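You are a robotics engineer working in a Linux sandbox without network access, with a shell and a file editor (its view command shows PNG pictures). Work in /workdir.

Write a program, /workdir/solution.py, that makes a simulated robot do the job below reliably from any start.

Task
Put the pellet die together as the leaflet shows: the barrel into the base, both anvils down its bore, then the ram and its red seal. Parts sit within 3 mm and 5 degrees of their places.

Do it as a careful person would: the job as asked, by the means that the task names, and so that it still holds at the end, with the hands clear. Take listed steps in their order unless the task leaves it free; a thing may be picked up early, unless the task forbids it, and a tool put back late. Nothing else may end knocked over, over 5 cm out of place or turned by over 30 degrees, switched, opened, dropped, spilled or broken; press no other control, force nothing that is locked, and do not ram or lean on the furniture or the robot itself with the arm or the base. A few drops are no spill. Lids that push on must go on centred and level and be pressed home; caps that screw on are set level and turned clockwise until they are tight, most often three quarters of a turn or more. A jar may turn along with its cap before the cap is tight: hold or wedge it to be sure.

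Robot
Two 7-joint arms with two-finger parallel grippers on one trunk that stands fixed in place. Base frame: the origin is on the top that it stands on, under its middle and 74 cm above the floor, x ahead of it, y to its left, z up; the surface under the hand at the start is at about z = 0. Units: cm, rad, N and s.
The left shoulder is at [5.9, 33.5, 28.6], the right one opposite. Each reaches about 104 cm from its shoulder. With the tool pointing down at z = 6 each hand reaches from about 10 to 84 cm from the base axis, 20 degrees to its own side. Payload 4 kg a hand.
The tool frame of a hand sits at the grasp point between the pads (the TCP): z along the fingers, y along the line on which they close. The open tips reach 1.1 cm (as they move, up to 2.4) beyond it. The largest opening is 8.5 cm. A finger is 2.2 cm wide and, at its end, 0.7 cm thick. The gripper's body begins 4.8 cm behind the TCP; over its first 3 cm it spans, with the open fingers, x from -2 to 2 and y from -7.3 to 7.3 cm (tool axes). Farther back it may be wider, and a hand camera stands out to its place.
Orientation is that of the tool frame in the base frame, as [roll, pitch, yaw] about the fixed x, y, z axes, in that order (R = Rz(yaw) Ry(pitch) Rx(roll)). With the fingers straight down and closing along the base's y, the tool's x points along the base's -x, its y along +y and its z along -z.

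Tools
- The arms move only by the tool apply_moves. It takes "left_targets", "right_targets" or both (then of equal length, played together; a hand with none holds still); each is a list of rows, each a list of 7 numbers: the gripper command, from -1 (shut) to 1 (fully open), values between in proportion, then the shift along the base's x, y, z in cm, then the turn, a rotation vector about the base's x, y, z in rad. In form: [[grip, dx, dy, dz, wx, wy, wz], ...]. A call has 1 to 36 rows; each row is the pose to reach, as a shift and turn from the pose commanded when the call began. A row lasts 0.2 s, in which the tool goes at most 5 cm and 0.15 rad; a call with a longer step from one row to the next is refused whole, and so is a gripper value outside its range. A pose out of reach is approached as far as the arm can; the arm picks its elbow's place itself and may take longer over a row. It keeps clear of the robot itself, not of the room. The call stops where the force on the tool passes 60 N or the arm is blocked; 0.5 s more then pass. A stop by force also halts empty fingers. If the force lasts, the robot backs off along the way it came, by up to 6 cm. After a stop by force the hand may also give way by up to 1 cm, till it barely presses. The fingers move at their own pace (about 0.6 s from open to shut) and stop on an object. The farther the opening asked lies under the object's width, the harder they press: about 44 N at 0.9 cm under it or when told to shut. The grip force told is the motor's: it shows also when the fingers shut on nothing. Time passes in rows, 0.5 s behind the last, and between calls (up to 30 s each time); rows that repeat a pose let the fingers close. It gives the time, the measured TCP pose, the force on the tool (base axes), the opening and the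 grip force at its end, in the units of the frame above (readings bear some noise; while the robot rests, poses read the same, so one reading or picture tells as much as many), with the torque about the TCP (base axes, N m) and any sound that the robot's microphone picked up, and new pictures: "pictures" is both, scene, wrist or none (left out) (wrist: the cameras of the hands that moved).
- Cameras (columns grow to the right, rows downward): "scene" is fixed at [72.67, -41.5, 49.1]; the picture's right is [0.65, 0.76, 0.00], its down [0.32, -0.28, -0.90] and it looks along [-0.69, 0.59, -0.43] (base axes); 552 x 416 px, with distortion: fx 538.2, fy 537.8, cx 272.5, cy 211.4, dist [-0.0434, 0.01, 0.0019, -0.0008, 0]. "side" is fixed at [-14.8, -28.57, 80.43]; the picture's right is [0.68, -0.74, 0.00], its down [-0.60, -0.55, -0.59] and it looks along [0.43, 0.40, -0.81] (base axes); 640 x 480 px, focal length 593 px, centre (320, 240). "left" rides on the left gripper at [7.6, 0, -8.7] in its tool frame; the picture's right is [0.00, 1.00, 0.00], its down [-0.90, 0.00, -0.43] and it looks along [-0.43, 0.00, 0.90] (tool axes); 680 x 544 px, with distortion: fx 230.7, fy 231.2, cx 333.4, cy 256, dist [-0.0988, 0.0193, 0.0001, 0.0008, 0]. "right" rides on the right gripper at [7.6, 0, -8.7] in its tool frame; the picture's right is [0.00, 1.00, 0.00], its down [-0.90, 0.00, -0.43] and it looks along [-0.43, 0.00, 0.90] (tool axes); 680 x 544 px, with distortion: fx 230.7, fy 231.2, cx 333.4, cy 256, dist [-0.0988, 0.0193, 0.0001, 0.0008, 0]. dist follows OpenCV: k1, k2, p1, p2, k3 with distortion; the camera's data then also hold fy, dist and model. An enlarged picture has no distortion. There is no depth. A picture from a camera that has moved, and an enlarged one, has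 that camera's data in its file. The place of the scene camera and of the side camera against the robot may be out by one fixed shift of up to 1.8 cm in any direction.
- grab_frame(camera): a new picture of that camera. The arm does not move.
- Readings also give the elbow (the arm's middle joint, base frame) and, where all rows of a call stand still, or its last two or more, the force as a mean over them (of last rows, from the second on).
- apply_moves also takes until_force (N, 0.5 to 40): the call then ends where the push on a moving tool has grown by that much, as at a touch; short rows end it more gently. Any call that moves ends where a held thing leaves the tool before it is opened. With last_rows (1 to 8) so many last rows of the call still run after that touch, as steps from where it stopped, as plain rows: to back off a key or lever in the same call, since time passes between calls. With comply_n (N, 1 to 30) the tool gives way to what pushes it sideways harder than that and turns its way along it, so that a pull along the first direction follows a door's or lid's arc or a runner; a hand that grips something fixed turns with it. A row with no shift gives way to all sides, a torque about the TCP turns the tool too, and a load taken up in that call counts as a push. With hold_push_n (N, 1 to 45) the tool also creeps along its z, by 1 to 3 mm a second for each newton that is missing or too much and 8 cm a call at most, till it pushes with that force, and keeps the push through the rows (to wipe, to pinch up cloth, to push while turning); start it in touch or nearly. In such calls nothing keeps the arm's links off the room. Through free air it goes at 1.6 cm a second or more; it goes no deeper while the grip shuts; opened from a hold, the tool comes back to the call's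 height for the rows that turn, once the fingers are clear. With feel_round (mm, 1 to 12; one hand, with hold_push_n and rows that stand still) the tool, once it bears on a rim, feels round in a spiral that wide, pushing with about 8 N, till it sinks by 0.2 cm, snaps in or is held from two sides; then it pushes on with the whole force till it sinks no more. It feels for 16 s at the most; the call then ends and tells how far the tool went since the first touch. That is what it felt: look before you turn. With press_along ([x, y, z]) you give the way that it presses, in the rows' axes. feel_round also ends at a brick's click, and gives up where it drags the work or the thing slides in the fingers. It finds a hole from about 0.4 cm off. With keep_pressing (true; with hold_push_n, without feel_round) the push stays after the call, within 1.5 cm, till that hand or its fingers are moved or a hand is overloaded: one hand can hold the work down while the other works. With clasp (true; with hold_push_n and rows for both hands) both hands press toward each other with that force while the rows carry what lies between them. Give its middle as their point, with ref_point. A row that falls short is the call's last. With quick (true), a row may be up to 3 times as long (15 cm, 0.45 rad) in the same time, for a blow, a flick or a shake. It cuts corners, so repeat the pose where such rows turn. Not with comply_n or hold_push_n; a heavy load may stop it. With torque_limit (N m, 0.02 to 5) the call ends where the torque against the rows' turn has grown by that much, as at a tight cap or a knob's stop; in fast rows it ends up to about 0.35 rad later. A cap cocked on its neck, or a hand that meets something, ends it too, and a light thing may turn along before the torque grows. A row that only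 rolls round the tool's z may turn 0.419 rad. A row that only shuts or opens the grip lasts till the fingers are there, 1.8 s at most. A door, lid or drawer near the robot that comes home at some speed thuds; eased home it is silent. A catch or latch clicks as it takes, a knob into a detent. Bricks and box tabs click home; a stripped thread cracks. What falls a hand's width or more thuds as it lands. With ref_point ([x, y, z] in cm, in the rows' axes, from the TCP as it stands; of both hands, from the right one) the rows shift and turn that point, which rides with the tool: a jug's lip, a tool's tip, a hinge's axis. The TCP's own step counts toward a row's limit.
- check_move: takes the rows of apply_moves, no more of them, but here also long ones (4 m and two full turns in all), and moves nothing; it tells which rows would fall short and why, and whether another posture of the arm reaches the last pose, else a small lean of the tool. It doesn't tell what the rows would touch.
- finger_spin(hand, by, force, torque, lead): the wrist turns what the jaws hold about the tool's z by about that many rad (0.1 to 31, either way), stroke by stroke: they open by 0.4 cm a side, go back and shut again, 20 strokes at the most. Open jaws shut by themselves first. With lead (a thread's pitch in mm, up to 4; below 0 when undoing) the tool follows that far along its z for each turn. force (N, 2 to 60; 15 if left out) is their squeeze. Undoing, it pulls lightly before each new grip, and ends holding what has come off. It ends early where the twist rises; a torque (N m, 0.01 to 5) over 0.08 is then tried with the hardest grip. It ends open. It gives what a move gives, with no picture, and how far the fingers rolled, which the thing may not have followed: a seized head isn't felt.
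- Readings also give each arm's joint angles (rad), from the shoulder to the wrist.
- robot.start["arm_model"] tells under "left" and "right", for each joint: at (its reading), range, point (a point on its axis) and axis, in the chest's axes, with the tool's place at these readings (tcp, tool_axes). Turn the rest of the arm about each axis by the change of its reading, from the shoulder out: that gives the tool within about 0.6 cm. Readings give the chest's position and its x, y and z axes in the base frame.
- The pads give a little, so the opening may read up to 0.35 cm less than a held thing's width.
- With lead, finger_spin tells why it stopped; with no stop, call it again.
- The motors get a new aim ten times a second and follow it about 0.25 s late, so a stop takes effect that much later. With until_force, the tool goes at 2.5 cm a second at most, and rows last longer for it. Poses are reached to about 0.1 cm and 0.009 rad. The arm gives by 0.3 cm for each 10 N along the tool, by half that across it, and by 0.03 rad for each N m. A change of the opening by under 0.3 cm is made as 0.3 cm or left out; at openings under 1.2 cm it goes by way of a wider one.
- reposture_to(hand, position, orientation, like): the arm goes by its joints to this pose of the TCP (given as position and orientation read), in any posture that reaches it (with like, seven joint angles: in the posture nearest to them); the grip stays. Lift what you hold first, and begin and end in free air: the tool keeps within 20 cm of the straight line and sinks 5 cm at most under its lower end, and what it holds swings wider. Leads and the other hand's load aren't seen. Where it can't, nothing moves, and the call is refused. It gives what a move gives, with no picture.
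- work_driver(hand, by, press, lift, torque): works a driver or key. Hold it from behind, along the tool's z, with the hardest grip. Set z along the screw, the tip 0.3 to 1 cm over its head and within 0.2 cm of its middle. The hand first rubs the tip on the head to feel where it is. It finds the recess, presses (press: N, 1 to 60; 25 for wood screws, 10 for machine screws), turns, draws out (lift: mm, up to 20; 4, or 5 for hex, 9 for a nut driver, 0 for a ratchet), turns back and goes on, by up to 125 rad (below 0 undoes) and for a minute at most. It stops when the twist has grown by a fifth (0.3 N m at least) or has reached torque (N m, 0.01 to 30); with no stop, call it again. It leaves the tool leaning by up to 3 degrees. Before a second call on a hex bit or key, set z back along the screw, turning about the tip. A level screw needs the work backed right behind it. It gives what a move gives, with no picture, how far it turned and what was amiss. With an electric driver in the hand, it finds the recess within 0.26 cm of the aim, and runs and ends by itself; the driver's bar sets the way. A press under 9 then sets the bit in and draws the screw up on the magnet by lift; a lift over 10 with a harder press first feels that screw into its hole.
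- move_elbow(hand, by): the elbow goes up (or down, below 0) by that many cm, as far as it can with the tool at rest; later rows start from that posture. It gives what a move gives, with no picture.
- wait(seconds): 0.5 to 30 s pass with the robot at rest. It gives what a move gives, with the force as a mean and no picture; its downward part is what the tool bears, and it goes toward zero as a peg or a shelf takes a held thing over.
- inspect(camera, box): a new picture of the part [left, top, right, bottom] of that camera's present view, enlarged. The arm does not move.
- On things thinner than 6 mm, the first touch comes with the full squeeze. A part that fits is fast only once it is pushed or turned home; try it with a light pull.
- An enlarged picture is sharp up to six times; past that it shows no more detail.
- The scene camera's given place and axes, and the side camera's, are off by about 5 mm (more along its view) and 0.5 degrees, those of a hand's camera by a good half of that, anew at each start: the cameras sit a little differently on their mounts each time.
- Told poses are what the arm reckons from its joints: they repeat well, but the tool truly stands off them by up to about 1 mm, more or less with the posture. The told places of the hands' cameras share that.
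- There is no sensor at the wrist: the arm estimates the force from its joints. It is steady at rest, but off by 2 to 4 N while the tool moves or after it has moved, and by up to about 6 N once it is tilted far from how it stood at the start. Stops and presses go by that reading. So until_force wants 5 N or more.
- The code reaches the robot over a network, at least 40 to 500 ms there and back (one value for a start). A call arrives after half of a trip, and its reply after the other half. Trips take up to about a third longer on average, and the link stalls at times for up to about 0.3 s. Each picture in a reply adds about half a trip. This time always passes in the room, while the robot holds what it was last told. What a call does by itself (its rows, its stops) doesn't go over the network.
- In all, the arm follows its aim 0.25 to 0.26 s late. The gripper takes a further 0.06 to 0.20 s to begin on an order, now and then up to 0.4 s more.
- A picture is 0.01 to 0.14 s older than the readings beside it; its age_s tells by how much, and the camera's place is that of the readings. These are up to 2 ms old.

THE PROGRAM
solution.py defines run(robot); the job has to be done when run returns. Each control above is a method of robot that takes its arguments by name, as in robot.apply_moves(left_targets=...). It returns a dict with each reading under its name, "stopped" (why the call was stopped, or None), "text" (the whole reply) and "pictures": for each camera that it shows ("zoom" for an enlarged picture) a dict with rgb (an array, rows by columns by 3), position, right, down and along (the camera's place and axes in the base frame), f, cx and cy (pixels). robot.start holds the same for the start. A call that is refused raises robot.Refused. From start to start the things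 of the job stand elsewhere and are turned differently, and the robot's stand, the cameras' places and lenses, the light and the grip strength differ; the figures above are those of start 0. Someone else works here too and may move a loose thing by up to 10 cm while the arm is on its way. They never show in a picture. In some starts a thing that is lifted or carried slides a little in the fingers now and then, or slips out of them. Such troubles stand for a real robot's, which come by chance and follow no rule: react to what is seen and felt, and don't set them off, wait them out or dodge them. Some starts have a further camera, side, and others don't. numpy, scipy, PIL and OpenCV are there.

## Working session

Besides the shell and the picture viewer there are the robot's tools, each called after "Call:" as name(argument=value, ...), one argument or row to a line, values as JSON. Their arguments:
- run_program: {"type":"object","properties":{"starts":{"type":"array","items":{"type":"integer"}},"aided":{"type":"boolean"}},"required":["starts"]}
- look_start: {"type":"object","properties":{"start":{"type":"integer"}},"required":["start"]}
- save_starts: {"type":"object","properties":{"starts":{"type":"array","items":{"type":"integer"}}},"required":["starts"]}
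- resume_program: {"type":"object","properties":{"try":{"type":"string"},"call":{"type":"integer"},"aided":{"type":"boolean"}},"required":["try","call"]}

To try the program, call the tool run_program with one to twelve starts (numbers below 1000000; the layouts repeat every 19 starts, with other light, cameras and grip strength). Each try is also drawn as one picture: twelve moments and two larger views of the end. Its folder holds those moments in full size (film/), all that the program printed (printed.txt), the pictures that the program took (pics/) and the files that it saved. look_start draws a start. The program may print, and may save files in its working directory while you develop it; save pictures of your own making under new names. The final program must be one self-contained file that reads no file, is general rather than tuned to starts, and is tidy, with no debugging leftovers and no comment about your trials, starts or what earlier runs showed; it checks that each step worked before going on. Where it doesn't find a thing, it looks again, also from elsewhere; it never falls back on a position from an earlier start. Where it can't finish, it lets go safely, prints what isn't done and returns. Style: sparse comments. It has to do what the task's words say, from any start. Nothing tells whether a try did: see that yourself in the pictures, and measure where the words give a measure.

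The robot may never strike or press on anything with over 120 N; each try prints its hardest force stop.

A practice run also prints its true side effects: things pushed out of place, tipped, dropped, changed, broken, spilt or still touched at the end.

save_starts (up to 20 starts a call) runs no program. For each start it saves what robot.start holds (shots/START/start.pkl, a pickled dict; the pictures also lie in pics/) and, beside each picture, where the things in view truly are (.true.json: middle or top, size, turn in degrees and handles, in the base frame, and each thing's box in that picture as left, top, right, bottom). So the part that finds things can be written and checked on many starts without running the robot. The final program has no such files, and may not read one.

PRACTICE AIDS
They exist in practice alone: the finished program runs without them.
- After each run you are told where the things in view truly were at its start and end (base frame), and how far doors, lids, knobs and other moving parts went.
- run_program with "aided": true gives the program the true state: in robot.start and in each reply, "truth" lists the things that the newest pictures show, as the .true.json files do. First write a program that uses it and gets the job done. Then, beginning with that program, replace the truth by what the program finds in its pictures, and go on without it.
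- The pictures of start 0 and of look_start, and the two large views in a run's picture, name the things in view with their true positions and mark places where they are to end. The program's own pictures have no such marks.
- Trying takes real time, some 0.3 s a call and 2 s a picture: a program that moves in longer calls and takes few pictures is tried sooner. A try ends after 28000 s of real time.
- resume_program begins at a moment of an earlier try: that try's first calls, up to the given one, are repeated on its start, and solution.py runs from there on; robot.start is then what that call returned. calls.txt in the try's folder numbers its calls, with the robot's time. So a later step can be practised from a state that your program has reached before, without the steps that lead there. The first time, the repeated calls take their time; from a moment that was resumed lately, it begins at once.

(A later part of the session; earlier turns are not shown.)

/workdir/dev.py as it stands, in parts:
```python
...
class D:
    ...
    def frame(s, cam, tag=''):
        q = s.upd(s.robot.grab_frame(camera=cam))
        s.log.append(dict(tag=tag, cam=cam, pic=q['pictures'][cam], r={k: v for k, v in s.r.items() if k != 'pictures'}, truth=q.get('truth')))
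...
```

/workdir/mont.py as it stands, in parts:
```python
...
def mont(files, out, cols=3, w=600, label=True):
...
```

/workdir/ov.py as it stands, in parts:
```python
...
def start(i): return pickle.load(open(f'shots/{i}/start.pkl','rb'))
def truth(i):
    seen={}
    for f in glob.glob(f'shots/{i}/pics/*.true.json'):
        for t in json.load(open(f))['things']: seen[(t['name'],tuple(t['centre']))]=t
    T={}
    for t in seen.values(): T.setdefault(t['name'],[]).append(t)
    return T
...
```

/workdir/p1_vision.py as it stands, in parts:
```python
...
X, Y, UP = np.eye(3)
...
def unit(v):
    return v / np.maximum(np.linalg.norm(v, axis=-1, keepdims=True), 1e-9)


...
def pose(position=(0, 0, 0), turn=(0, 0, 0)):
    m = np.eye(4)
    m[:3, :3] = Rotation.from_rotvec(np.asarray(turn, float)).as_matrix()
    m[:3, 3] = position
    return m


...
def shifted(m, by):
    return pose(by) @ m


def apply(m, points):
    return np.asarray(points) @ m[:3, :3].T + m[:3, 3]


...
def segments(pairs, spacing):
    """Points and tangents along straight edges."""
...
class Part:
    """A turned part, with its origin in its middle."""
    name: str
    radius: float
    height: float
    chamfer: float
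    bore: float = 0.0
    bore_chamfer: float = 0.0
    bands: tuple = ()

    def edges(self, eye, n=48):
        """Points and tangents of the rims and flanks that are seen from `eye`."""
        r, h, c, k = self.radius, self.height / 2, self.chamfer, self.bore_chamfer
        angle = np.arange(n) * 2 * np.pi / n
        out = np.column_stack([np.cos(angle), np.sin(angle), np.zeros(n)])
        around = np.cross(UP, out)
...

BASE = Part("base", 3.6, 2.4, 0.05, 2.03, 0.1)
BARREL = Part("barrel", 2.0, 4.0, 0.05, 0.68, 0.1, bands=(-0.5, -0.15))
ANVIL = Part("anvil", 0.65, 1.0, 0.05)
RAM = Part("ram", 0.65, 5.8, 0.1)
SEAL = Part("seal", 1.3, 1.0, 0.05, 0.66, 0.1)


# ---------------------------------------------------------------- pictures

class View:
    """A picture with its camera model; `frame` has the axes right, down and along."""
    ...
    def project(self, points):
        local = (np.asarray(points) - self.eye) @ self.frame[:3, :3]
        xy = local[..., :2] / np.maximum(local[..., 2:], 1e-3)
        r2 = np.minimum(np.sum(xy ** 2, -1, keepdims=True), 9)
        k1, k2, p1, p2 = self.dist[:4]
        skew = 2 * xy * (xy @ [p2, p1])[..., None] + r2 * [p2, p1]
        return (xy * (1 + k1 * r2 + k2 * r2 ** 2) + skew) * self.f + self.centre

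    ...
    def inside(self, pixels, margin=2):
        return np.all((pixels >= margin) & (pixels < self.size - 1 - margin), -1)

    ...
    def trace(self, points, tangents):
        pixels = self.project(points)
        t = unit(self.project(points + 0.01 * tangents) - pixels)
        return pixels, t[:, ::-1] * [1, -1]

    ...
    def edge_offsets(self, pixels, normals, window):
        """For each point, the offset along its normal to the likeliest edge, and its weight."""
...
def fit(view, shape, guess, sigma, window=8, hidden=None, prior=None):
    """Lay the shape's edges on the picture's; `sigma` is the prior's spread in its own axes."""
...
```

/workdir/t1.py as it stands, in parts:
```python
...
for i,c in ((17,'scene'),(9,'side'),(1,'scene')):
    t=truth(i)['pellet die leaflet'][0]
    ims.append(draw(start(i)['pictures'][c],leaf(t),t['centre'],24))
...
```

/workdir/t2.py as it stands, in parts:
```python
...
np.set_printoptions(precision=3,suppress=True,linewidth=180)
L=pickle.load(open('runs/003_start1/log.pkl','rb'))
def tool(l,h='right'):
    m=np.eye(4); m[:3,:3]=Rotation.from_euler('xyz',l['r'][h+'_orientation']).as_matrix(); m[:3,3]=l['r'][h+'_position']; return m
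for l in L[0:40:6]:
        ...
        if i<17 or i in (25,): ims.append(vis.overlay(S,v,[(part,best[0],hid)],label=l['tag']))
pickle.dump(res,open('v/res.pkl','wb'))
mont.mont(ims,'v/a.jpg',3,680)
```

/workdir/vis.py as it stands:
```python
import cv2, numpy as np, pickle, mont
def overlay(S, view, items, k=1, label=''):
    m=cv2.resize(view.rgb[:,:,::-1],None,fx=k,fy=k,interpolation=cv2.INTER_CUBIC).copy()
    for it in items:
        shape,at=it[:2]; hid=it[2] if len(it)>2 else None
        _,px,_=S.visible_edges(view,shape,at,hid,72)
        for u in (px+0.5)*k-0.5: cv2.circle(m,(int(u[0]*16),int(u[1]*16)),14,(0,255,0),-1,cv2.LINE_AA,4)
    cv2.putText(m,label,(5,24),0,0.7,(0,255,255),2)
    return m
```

View /workdir/v/a.jpg

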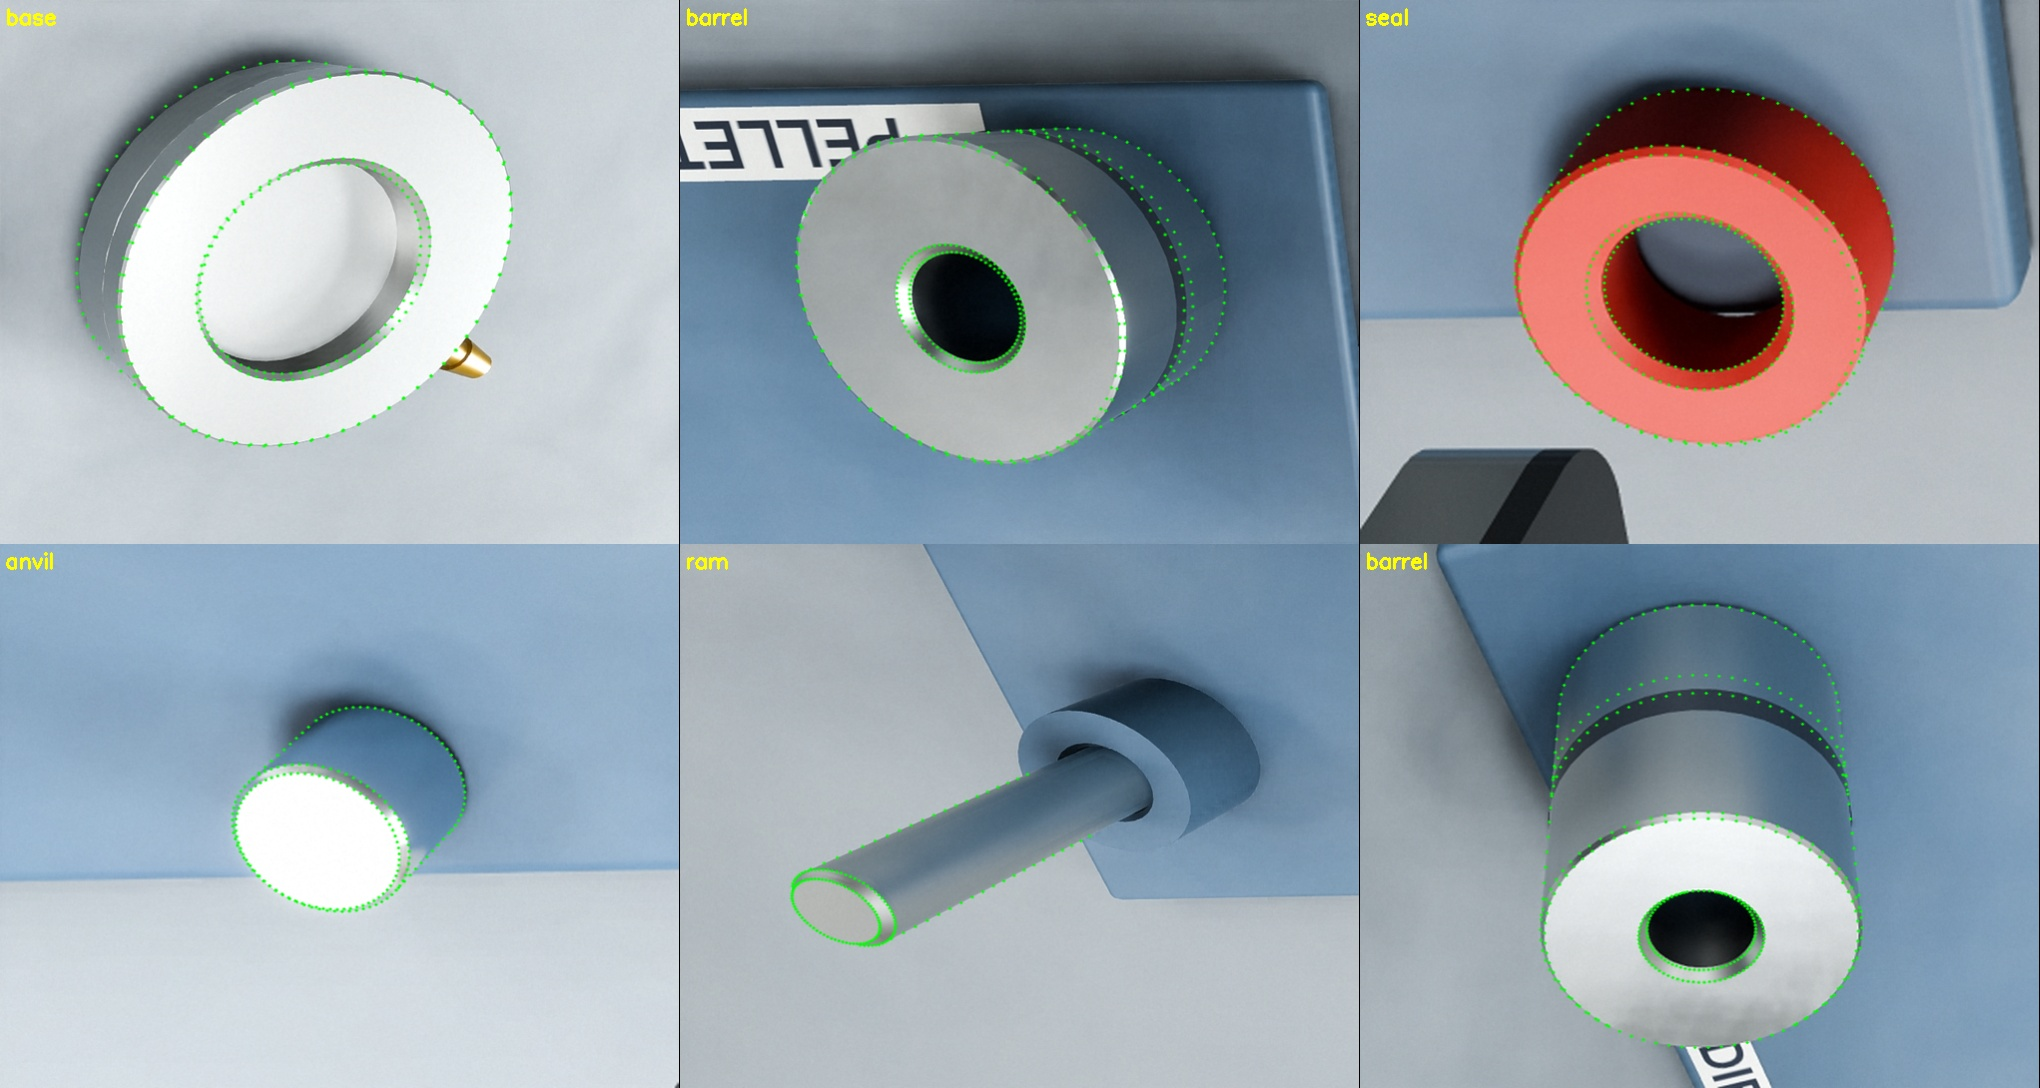

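```bash
cd /workdir; cat > t3.py <<'EOF'
import p1_vision as S, numpy as np, pickle, vis, mont, ov, dataclasses
from p1_vision import *
np.set_printoptions(precision=4,suppress=True,linewidth=180)
Ms=[]
for i in range(19):
    s=ov.start(i)
    for h in ('left','right'):
        m=np.eye(4); m[:3,:3]=Rotation.from_euler('xyz',s[h+'_orientation']).as_matrix(); m[:3,3]=s[h+'_position']
        Ms.append(np.linalg.inv(m)@View(s['pictures'][h]).frame)
    if i<5: print({k:(v['f'],v['cx'],v['cy'],v['rgb'].shape[:2],v.get('model'),v.get('dist')) for k,v in s['pictures'].items() if k in('left','scene')})
print(np.mean(Ms,0),np.std(Ms,0)[:3,3])
L=pickle.load(open('runs/003_start1/log.pkl','rb')); res=dict(pickle.load(open('v/res.pkl','rb')))
def opt(part,idx,names):
    views=[(View(L[i]['pic']),res[i]) for i in idx]
    hid=(lambda p:p[:,2]<3.2) if part is RAM else None
    def score(p): return np.mean([fit(v,p,at,[1,1,.5,.002,.002,.002],3,hid)[1] for v,at in views])
    best=score(part)
    for step in (0.04,0.02,0.01,0.005):
        for it in range(3):
            ch=False
            for n in names:
                for s in (1,-1):
                    if n in(0,1): b=list(part.bands); b[n]+=s*step; p=dataclasses.replace(part,bands=tuple(b))
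                    else: p=dataclasses.replace(part,**{n:getattr(part,n)+s*step})
                    sc=score(p)
                    if sc>best+1e-3: best,part,ch=sc,p,True
            if not ch: break
    print(part,round(best,3),[ (fit(v,part,at,[1,1,.5,.002,.002,.002],3,hid)[0][2,3]).round(3) for v,at in views])
opt(BASE,[12,18,24,30,36],['chamfer','bore','bore_chamfer'])
opt(dataclasses.replace(BARREL,bands=(-0.2,0.2)),[13,25,37],['chamfer','bore','bore_chamfer',0,1])
opt(ANVIL,[15,21,33,39],['chamfer'])
opt(RAM,[16,28,34,40],['chamfer'])
opt(SEAL,[14,20,26,32],['chamfer','bore','bore_chamfer'])
EOF
time python3 t3.py
```

```text
{'scene': (538.2, 272.5, 211.4, (416, 552), 'radial', array([-0.0434,  0.01  ,  0.0019, -0.0008,  0.    ])), 'left': (230.7, 333.4, 256.0, (544, 680), 'radial', array([-0.0988,  0.0193,  0.0001,  0.0008,  0.    ]))}
{'scene': (538.2, 272.5, 211.4, (416, 552), 'radial', array([-0.0434,  0.01  ,  0.0019, -0.0008,  0.    ])), 'left': (230.7, 333.4, 256.0, (544, 680), 'radial', array([-0.0988,  0.0193,  0.0001,  0.0008,  0.    ]))}
{'scene': (522.0, 272.5, 211.4, (416, 552), 'radial', array([-0.0434,  0.01  ,  0.0019, -0.0008,  0.    ])), 'left': (230.7, 333.4, 256.0, (544, 680), 'radial', array([-0.0988,  0.0193,  0.0001,  0.0008,  0.    ]))}
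{'scene': (538.2, 272.5, 211.4, (416, 552), 'radial', array([-0.0434,  0.01  ,  0.0019, -0.0008,  0.    ])), 'left': (230.7, 333.4, 256.0, (544, 680), 'radial', array([-0.0988,  0.0193,  0.0001,  0.0008,  0.    ]))}
{'scene': (538.2, 272.5, 211.4, (416, 552), 'radial', array([-0.0434,  0.01  ,  0.0019, -0.0008,  0.    ])), 'left': (230.7, 333.4, 256.0, (544, 680), 'radial', array([-0.0988,  0.0193,  0.0001,  0.0008,  0.    ]))}
[[-0.0001 -0.9027 -0.4302  7.6265]
 [ 1.     -0.0003  0.0002 -0.0007]
 [-0.0003 -0.4302  0.9027 -8.6572]
 [ 0.      0.      0.      1.    ]] [0.0523 0.0436 0.0301]
Part(name='base', radius=3.6, height=2.4, chamfer=0.045, bore=2.03, bore_chamfer=0.12000000000000001, bands=()) 0.772 [np.float64(1.018), np.float64(1.028), np.float64(1.056), np.float64(1.052), np.float64(0.989)]
Part(name='barrel', radius=2.0, height=4.0, chamfer=0.055, bore=0.66, bore_chamfer=0.125, bands=(-0.24500000000000002, 0.15)) 0.806 [np.float64(2.725), np.float64(2.598), np.float64(2.621)]
Part(name='anvil', radius=0.65, height=1.0, chamfer=0.05, bore=0.0, bore_chamfer=0.0, bands=()) 0.708 [np.float64(1.313), np.float64(1.15), np.float64(1.178), np.float64(1.165)]
Part(name='ram', radius=0.65, height=5.8, chamfer=0.1, bore=0.0, bore_chamfer=0.0, bands=()) 0.826 [np.float64(3.613), np.float64(3.417), np.float64(3.472), np.float64(3.569)]
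Part(name='seal', radius=1.3, height=1.0, chamfer=0.07500000000000001, bore=0.66, bore_chamfer=0.1, bands=()) 0.605 [np.float64(1.55), np.float64(1.447), np.float64(1.497), np.float64(1.494)]
real	0m9.692s
user	0m9.620s
sys	0m0.240s
```

```bash
cd /workdir; python3 - <<'EOF'
import re
s=open('p1_vision.py').read()
s=s.replace('''BASE = Part("base", 3.6, 2.4, 0.05, 2.03, 0.1)
BARREL = Part("barrel", 2.0, 4.0, 0.05, 0.68, 0.1, bands=(-0.5, -0.15))''','''BASE = Part("base", 3.6, 2.4, 0.045, 2.03, 0.12)
BARREL = Part("barrel", 2.0, 4.0, 0.055, 0.665, 0.12, bands=(-0.245, 0.15))''').replace('SEAL = Part("seal", 1.3, 1.0, 0.05, 0.66, 0.1)','SEAL = Part("seal", 1.3, 1.0, 0.08, 0.66, 0.12)')
open('p1_vision.py','w').write(s)
EOF
cat > t4.py <<'EOF'
import p1_vision as S, numpy as np, pickle, vis, mont, dataclasses
from p1_vision import *
from scipy.optimize import least_squares
np.set_printoptions(precision=4,suppress=True,linewidth=180)
exec(open('t3.py').read().split("L=pickle")[1].join(["L=pickle",""]).split("opt(BASE")[0])
for i in (14,20,26,32): res[i][2,3]=1.17; res[i]=max((fit(View(L[i]['pic']),SEAL,shifted(res[i],[dx,dy,0]),[1,1,.02,.002,.002,.002],6) for dx in(-.1,0,.1) for dy in (-.1,0,.1)),key=lambda r:r[1])[0]
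opt(SEAL,[14,20,26,32],['chamfer','bore','bore_chamfer'])
M=np.eye(4); M[:3]=[[0,-0.9027,-0.4302,7.63],[1,0,0,0],[0,-0.4302,0.9027,-8.66]]
P={'base':(BASE,[12,18,24,30,36],1.2),'barrel':(BARREL,[13,25,37],2.8),'anvil':(ANVIL,[15,21,33,39],1.3),'ram':(RAM,[16,28,34,40],3.7)}
obs=[]
for k,(n,(part,idx,z)) in enumerate(P.items()):
    for i in idx:
        v=View(L[i]['pic']); hid=(lambda p:p[:,2]<3.2) if part is RAM else None
        at,sc=fit(v,part,res[i],[1,1,.5,.01,.01,.01],3,hid); obs.append((k,z,v.frame,apply(np.linalg.inv(v.frame),at[:3,3]+at[:3,2]*part.height/2),part))
def r(x):
    D=pose(x[:3],x[3:6]); out=[]
    for k,z,F,pc,part in obs:
        e=apply(np.linalg.inv(F@D),[x[6+2*k],x[7+2*k],z+part.height/2])-pc; u=unit(pc)
        out+=list((e-u*(e@u))/0.02)+[(e@u)/0.07]
    return np.r_[out,x[:3]/0.3,x[3:6]/0.005]
s=least_squares(r,np.r_[np.zeros(6),15.4,13,12.8,-6.6,21.3,-10.1,18.9,-17.7],loss='soft_l1'); print(s.x, np.std(s.fun)); print(np.sqrt(np.diag(np.linalg.inv(s.jac.T@s.jac)))[:6])
D=pose(s.x[:3],s.x[3:6]); Mt=M@D; print(Mt); pickle.dump(Mt,open('v/Mt.pkl','wb'))
class Pads:
    def __init__(s,w,tip,a=0.13,b=0.65,ln=3.75,rc=0.35,hx=1.1): s.__dict__.update(locals())
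    def edges(s,eye,n=0):
        prs=[]
        for g in (1,-1):
            y=[g*(s.w/2+d) for d in (0,s.a,s.b)]; z0=s.tip-s.ln
            prs+=[((s.hx,v,z0+.1),(s.hx,v,s.tip-s.rc)) for v in y[1:]]
            prs+=[((s.hx,y[1],z0),(s.hx,y[2],z0)),((-s.hx,y[0],z0+.8),(-s.hx,y[0],s.tip-s.rc)),((s.hx-s.rc,y[0],s.tip),(s.rc-s.hx,y[0],s.tip))]
            c=np.array([s.hx-s.rc,0,s.tip-s.rc]); d=unit((c-eye)*[1,0,1]); q=c+s.rc*np.array([d[2],0,-d[0]])
            prs+=[(q+y[0]*Y,q+y[2]*Y)]
        return segments(prs,0.08)
ims=[]
for i,tip in ((1,1.1),(3,1.95),(5,2.25),(7,2.42)):
    l=L[i]; v=View(l['pic'],Mt); ims.append(vis.overlay(S,v,[(Pads(l['r']['right_opening'],tip),np.eye(4))],label=str(l['r']['right_opening'])))
mont.mont(ims,'v/a.jpg',2,680)
EOF
python3 t4.py
```

```text
Part(name='seal', radius=1.3, height=1.0, chamfer=0.05, bore=0.675, bore_chamfer=0.1, bands=()) 0.738 [np.float64(1.204), np.float64(1.127), np.float64(1.105), np.float64(1.133)]
[ -0.0479   0.0034  -0.1372  -0.0033   0.0034   0.0012  15.4021  13.0104  12.843   -6.6518  21.3131 -10.1022  18.9347 -17.7611] 0.4992895726512423
[0.0306 0.0215 0.0173 0.0009 0.0012 0.0019]
[[ 0.0004 -0.9013 -0.4331  7.686 ]
 [ 1.     -0.0012  0.0034 -0.0479]
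 [-0.0036 -0.4331  0.9013 -8.7853]
 [ 0.      0.      0.      1.    ]]
```

View /workdir/v/a.jpg

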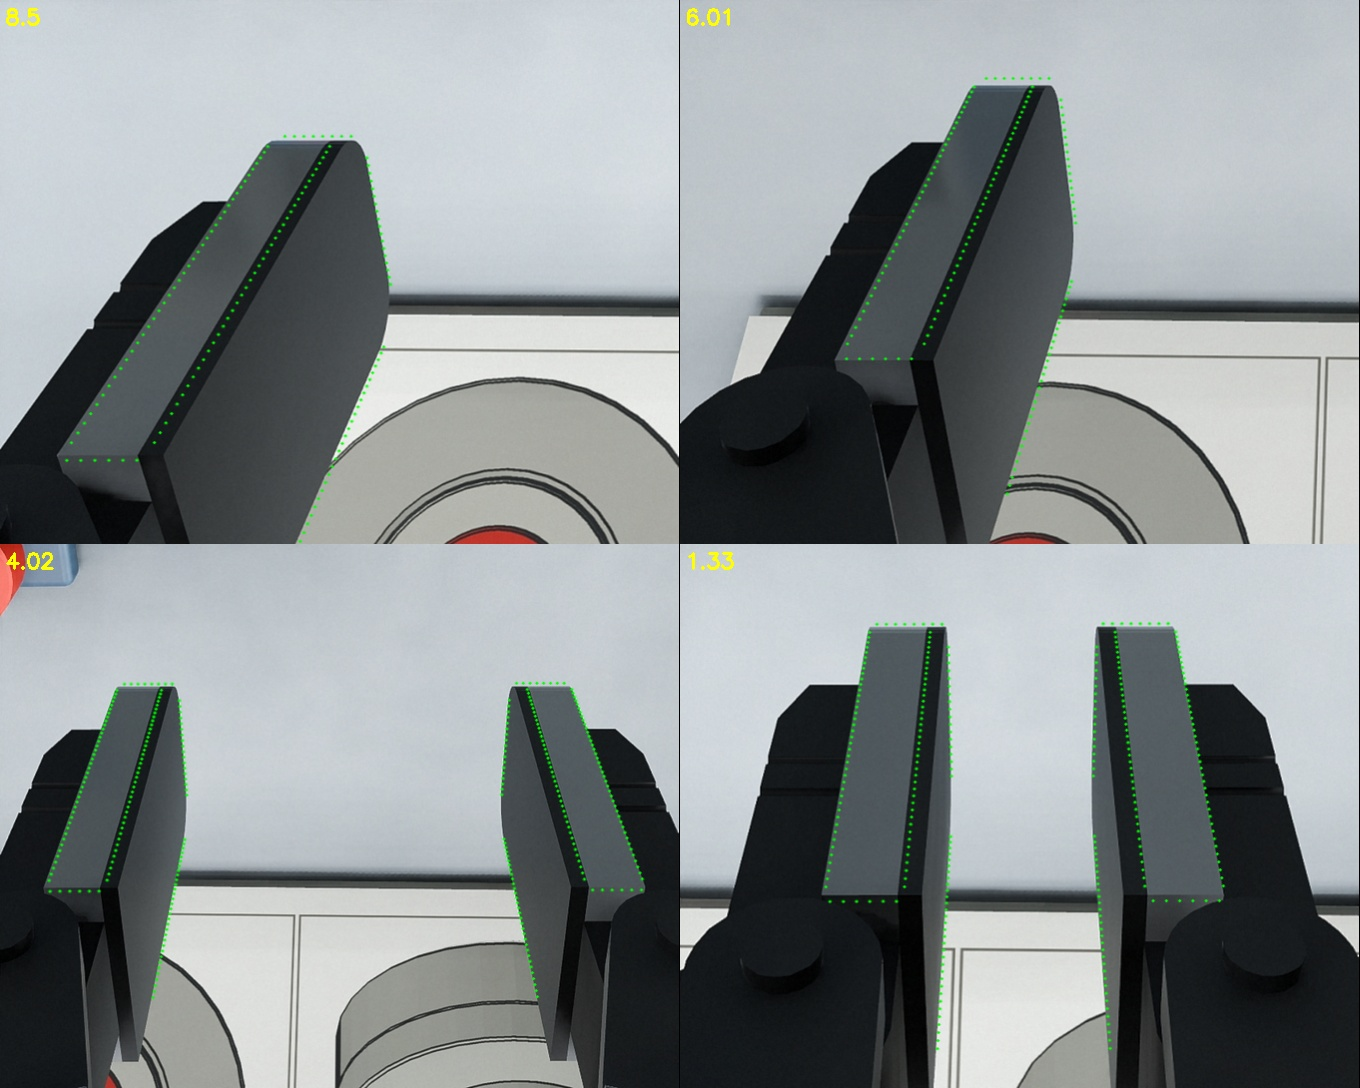

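```bash
cd /workdir; cat > t5.py <<'EOF'
import p1_vision as S, numpy as np, pickle, vis, mont
from p1_vision import *
from scipy.optimize import least_squares
np.set_printoptions(precision=4,suppress=True,linewidth=180)
L=pickle.load(open('runs/003_start1/log.pkl','rb')); Mt=pickle.load(open('v/Mt.pkl','rb'))
def edges(w,tip,a,b,ln,rc,hx,eye):
    P=[];T=[]
    for g in (1,-1):
        y=[g*(w/2+d) for d in (0,a,b)]; z0=tip-ln
        prs=[((hx,v,z0+.1),(hx,v,tip-rc-.1)) for v in y[1:]]
        prs+=[((hx,y[1],z0),(hx,y[2],z0)),((-hx,y[0],z0+1.2),(-hx,y[0],tip-rc-.1)),((hx-rc-.1,y[0],tip),(rc+.1-hx,y[0],tip))]
        c=np.array([hx-rc,0,tip-rc]); d=unit((c-eye)*[1,0,1]); q=c+rc*np.array([d[2],0,-d[0]])
        prs+=[(q+(y[0]+g*.1)*Y,q+(y[2]-g*.1)*Y)]
        for A,B in np.array(prs,float):
            P.append(A+np.outer((np.arange(14)+.5)/14,B-A)); T.append(np.tile(unit(B-A),(14,1)))
    return np.vstack(P),np.vstack(T)
idx=[1,2,3,4,5,6,7]; grp=[0,0,1,1,2,3,4]; W=[8.5,6.0,4.0,2.6,1.3]
x=np.r_[np.zeros(6),.14,.65,3.7,.4,1.1, 1.08,1.92,2.25,2.38,2.42, np.array(W)+.03]
def geo(x,k):
    F=Mt@pose(x[:3],x[3:6]); return F,edges(x[16+k],x[11+k],*x[6:11],F[:3,3])
V=[View(L[i]['pic'],Mt) for i in idx]
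for w in (12,8,5,3,2,2):
    obs=[]
    for v,k in zip(V,grp):
        F,(P,T)=geo(x,k); v.frame=F; v.eye=F[:3,3]; px,n=v.trace(P,T); ok=v.inside(px,5); o,s=v.edge_offsets(px,n,w); obs.append((px+o[:,None]*n,n,np.sqrt(s)*ok))
    def r(x):
        out=[]
        for v,k,(q,n,s) in zip(V,grp,obs):
            F,(P,T)=geo(x,k); v.frame=F; v.eye=F[:3,3]; out.append(np.sum((v.project(P)-q)*n,1)*s/(w/4))
        return np.r_[np.concatenate(out),np.clip(x[:3]/.01,-1e3,1e3),x[3:6]/.0005,(x[10]-1.1)/.002]
    s=least_squares(r,x,loss='soft_l1',x_scale='jac'); x=s.x
print(x[:6],'a,b,ln,rc,hx',x[6:11],'tip',x[11:16],'w',x[16:],np.median(abs(s.fun))/2)
for w,t in zip(W,x[11:16]): print(w,t,np.sqrt(5.715**2-(3.76-(8.5-w)/2)**2)-t)
EOF
python3 t5.py
```

```text
[ 0.0214  0.0015  0.0007  0.0006 -0.0009 -0.0005] a,b,ln,rc,hx [0.1577 0.6598 3.7526 0.501  1.1005] tip [1.1425 1.9431 2.2998 2.4404 2.4873] w [8.5324 6.0348 4.0318 2.6301 1.3255] 0.041162660085149974
8.5 1.142475684430746 3.161432423324344
6.0 1.9431080250473853 3.1912005944261272
4.0 2.299821154457441 3.2120864100795403
2.6 2.4403839056029644 3.2169233160352593
1.3 2.487308080718472 3.2254517601990513
```

```bash
cd /workdir
cat > t6.py <<'EOF'
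import p1_vision as S, numpy as np, pickle, cv2, ov, json, mont
from p1_vision import *
def rect(v,o,ex,ey,w,h,k):
    g=np.stack(np.meshgrid(np.arange(w*k)/k,np.arange(h*k)/k),-1); P=o+g[...,:1]*ex+g[...,1:]*ey
    return cv2.remap(v.rgb[:,:,::-1].copy(),v.project(P).astype(np.float32),None,cv2.INTER_CUBIC)
ims=[]
for i,c in ((0,'right'),(4,'side'),(17,'side'),(9,'side'),(13,'side'),(14,'side'),(3,'side'),(7,'scene'),(5,'scene'),(10,'scene')):
    t=ov.truth(i)['pellet die leaflet'][0]; F=pose(np.array(t['centre'])*[1,1,0],UP*np.radians(t['yaw'])); v=View(ov.start(i)['pictures'][c])
    up=F[:3,:3]@[0,.5,.866]; m=rect(v,apply(F,[-23,-9.65,0])+32*up,F[:3,0],-up,46,34,15)
    f=m.astype(float); red=((f[...,2]-f[...,1])/(f[...,2]+f[...,1]+20)>0.3).astype(np.uint8)
    n,lab,st,cen=cv2.connectedComponentsWithStats(red)
    print(i,c,[(round(cen[j][0]/15-23,1),round(32-cen[j][1]/15,1),round(st[j][4]/225,1)) for j in range(1,n) if st[j][4]>100].__repr__().replace('np.float64',''))
    if i in (17,3): ims.append(m)
L=pickle.load(open('runs/003_start1/log.pkl','rb')); Mt=pickle.load(open('v/Mt.pkl','rb'))
M=np.eye(4); M[:3]=[[0,-0.9027,-0.4302,7.63],[1,0,0,0],[0,-0.4302,0.9027,-8.66]]
for i,z in ((35,.8),(29,2.4)):
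    v=View(L[i]['pic']); v=View(L[i]['pic'],v.frame@np.linalg.inv(M)@Mt); F=pose([16.33,-11.8,z],UP*np.radians(-89))
    m=rect(v,apply(F,[-11,8,0]),F[:3,0],-F[:3,1],22,16,31)
    for a in range(23): cv2.line(m,(a*31,0),(a*31,8),(0,0,255),1); cv2.line(m,(0,a*31),(8,a*31),(0,0,255),1)
    cv2.rectangle(m,(62,62),(620,434),(0,255,0),1); cv2.circle(m,(17*31,int(5.5*31)),int(1.4*31),(0,255,0),1)
    ims.append(m)
mont.mont(ims,'v/a.jpg',2,690)
EOF
python3 t6.py
```

```text
0 right [((-2.1), (12.2), (3.7)), ((4.6), (8.6), (4.0)), ((-5.8), (9.1), (2.1)), ((14.9), (4.8), (4.3))]
4 side [((-2.3), (13.8), (3.8)), ((-5.9), (10.9), (2.4)), ((4.2), (10.3), (4.3)), ((14.2), (6.6), (4.7))]
17 side [((-0.9), (14.1), (3.1)), ((-4.4), (11.1), (1.7)), ((5.7), (10.6), (3.6)), ((15.7), (7.0), (3.9))]
9 side [((-0.5), (13.1), (3.9)), ((6.1), (9.5), (4.4)), ((16.4), (5.8), (4.7))]
13 side [((-1.6), (12.4), (3.4)), ((-5.1), (9.4), (2.1)), ((5.1), (9.0), (4.1)), ((15.2), (5.4), (4.7))]
14 side [((-3.8), (12.3), (3.7)), ((-7.4), (9.3), (2.4)), ((2.9), (8.8), (4.4)), ((13.2), (5.1), (5.0))]
3 side [((-2.8), (13.3), (3.1)), ((-6.5), (10.3), (1.6)), ((3.8), (9.7), (3.5)), ((14.1), (6.1), (3.9))]
7 scene [((0.2), (13.7), (3.2)), ((-3.3), (10.7), (1.9)), ((6.7), (10.2), (3.7)), ((16.6), (6.7), (4.2))]
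5 scene [((-3.4), (14.8), (3.4)), ((-7.0), (11.8), (2.0)), ((3.2), (11.1), (3.9)), ((13.4), (7.3), (4.6))]
10 scene [((-3.3), (14.4), (3.3)), ((-7.0), (11.3), (2.0)), ((3.3), (10.7), (4.1)), ((13.5), (6.9), (4.5))]
```

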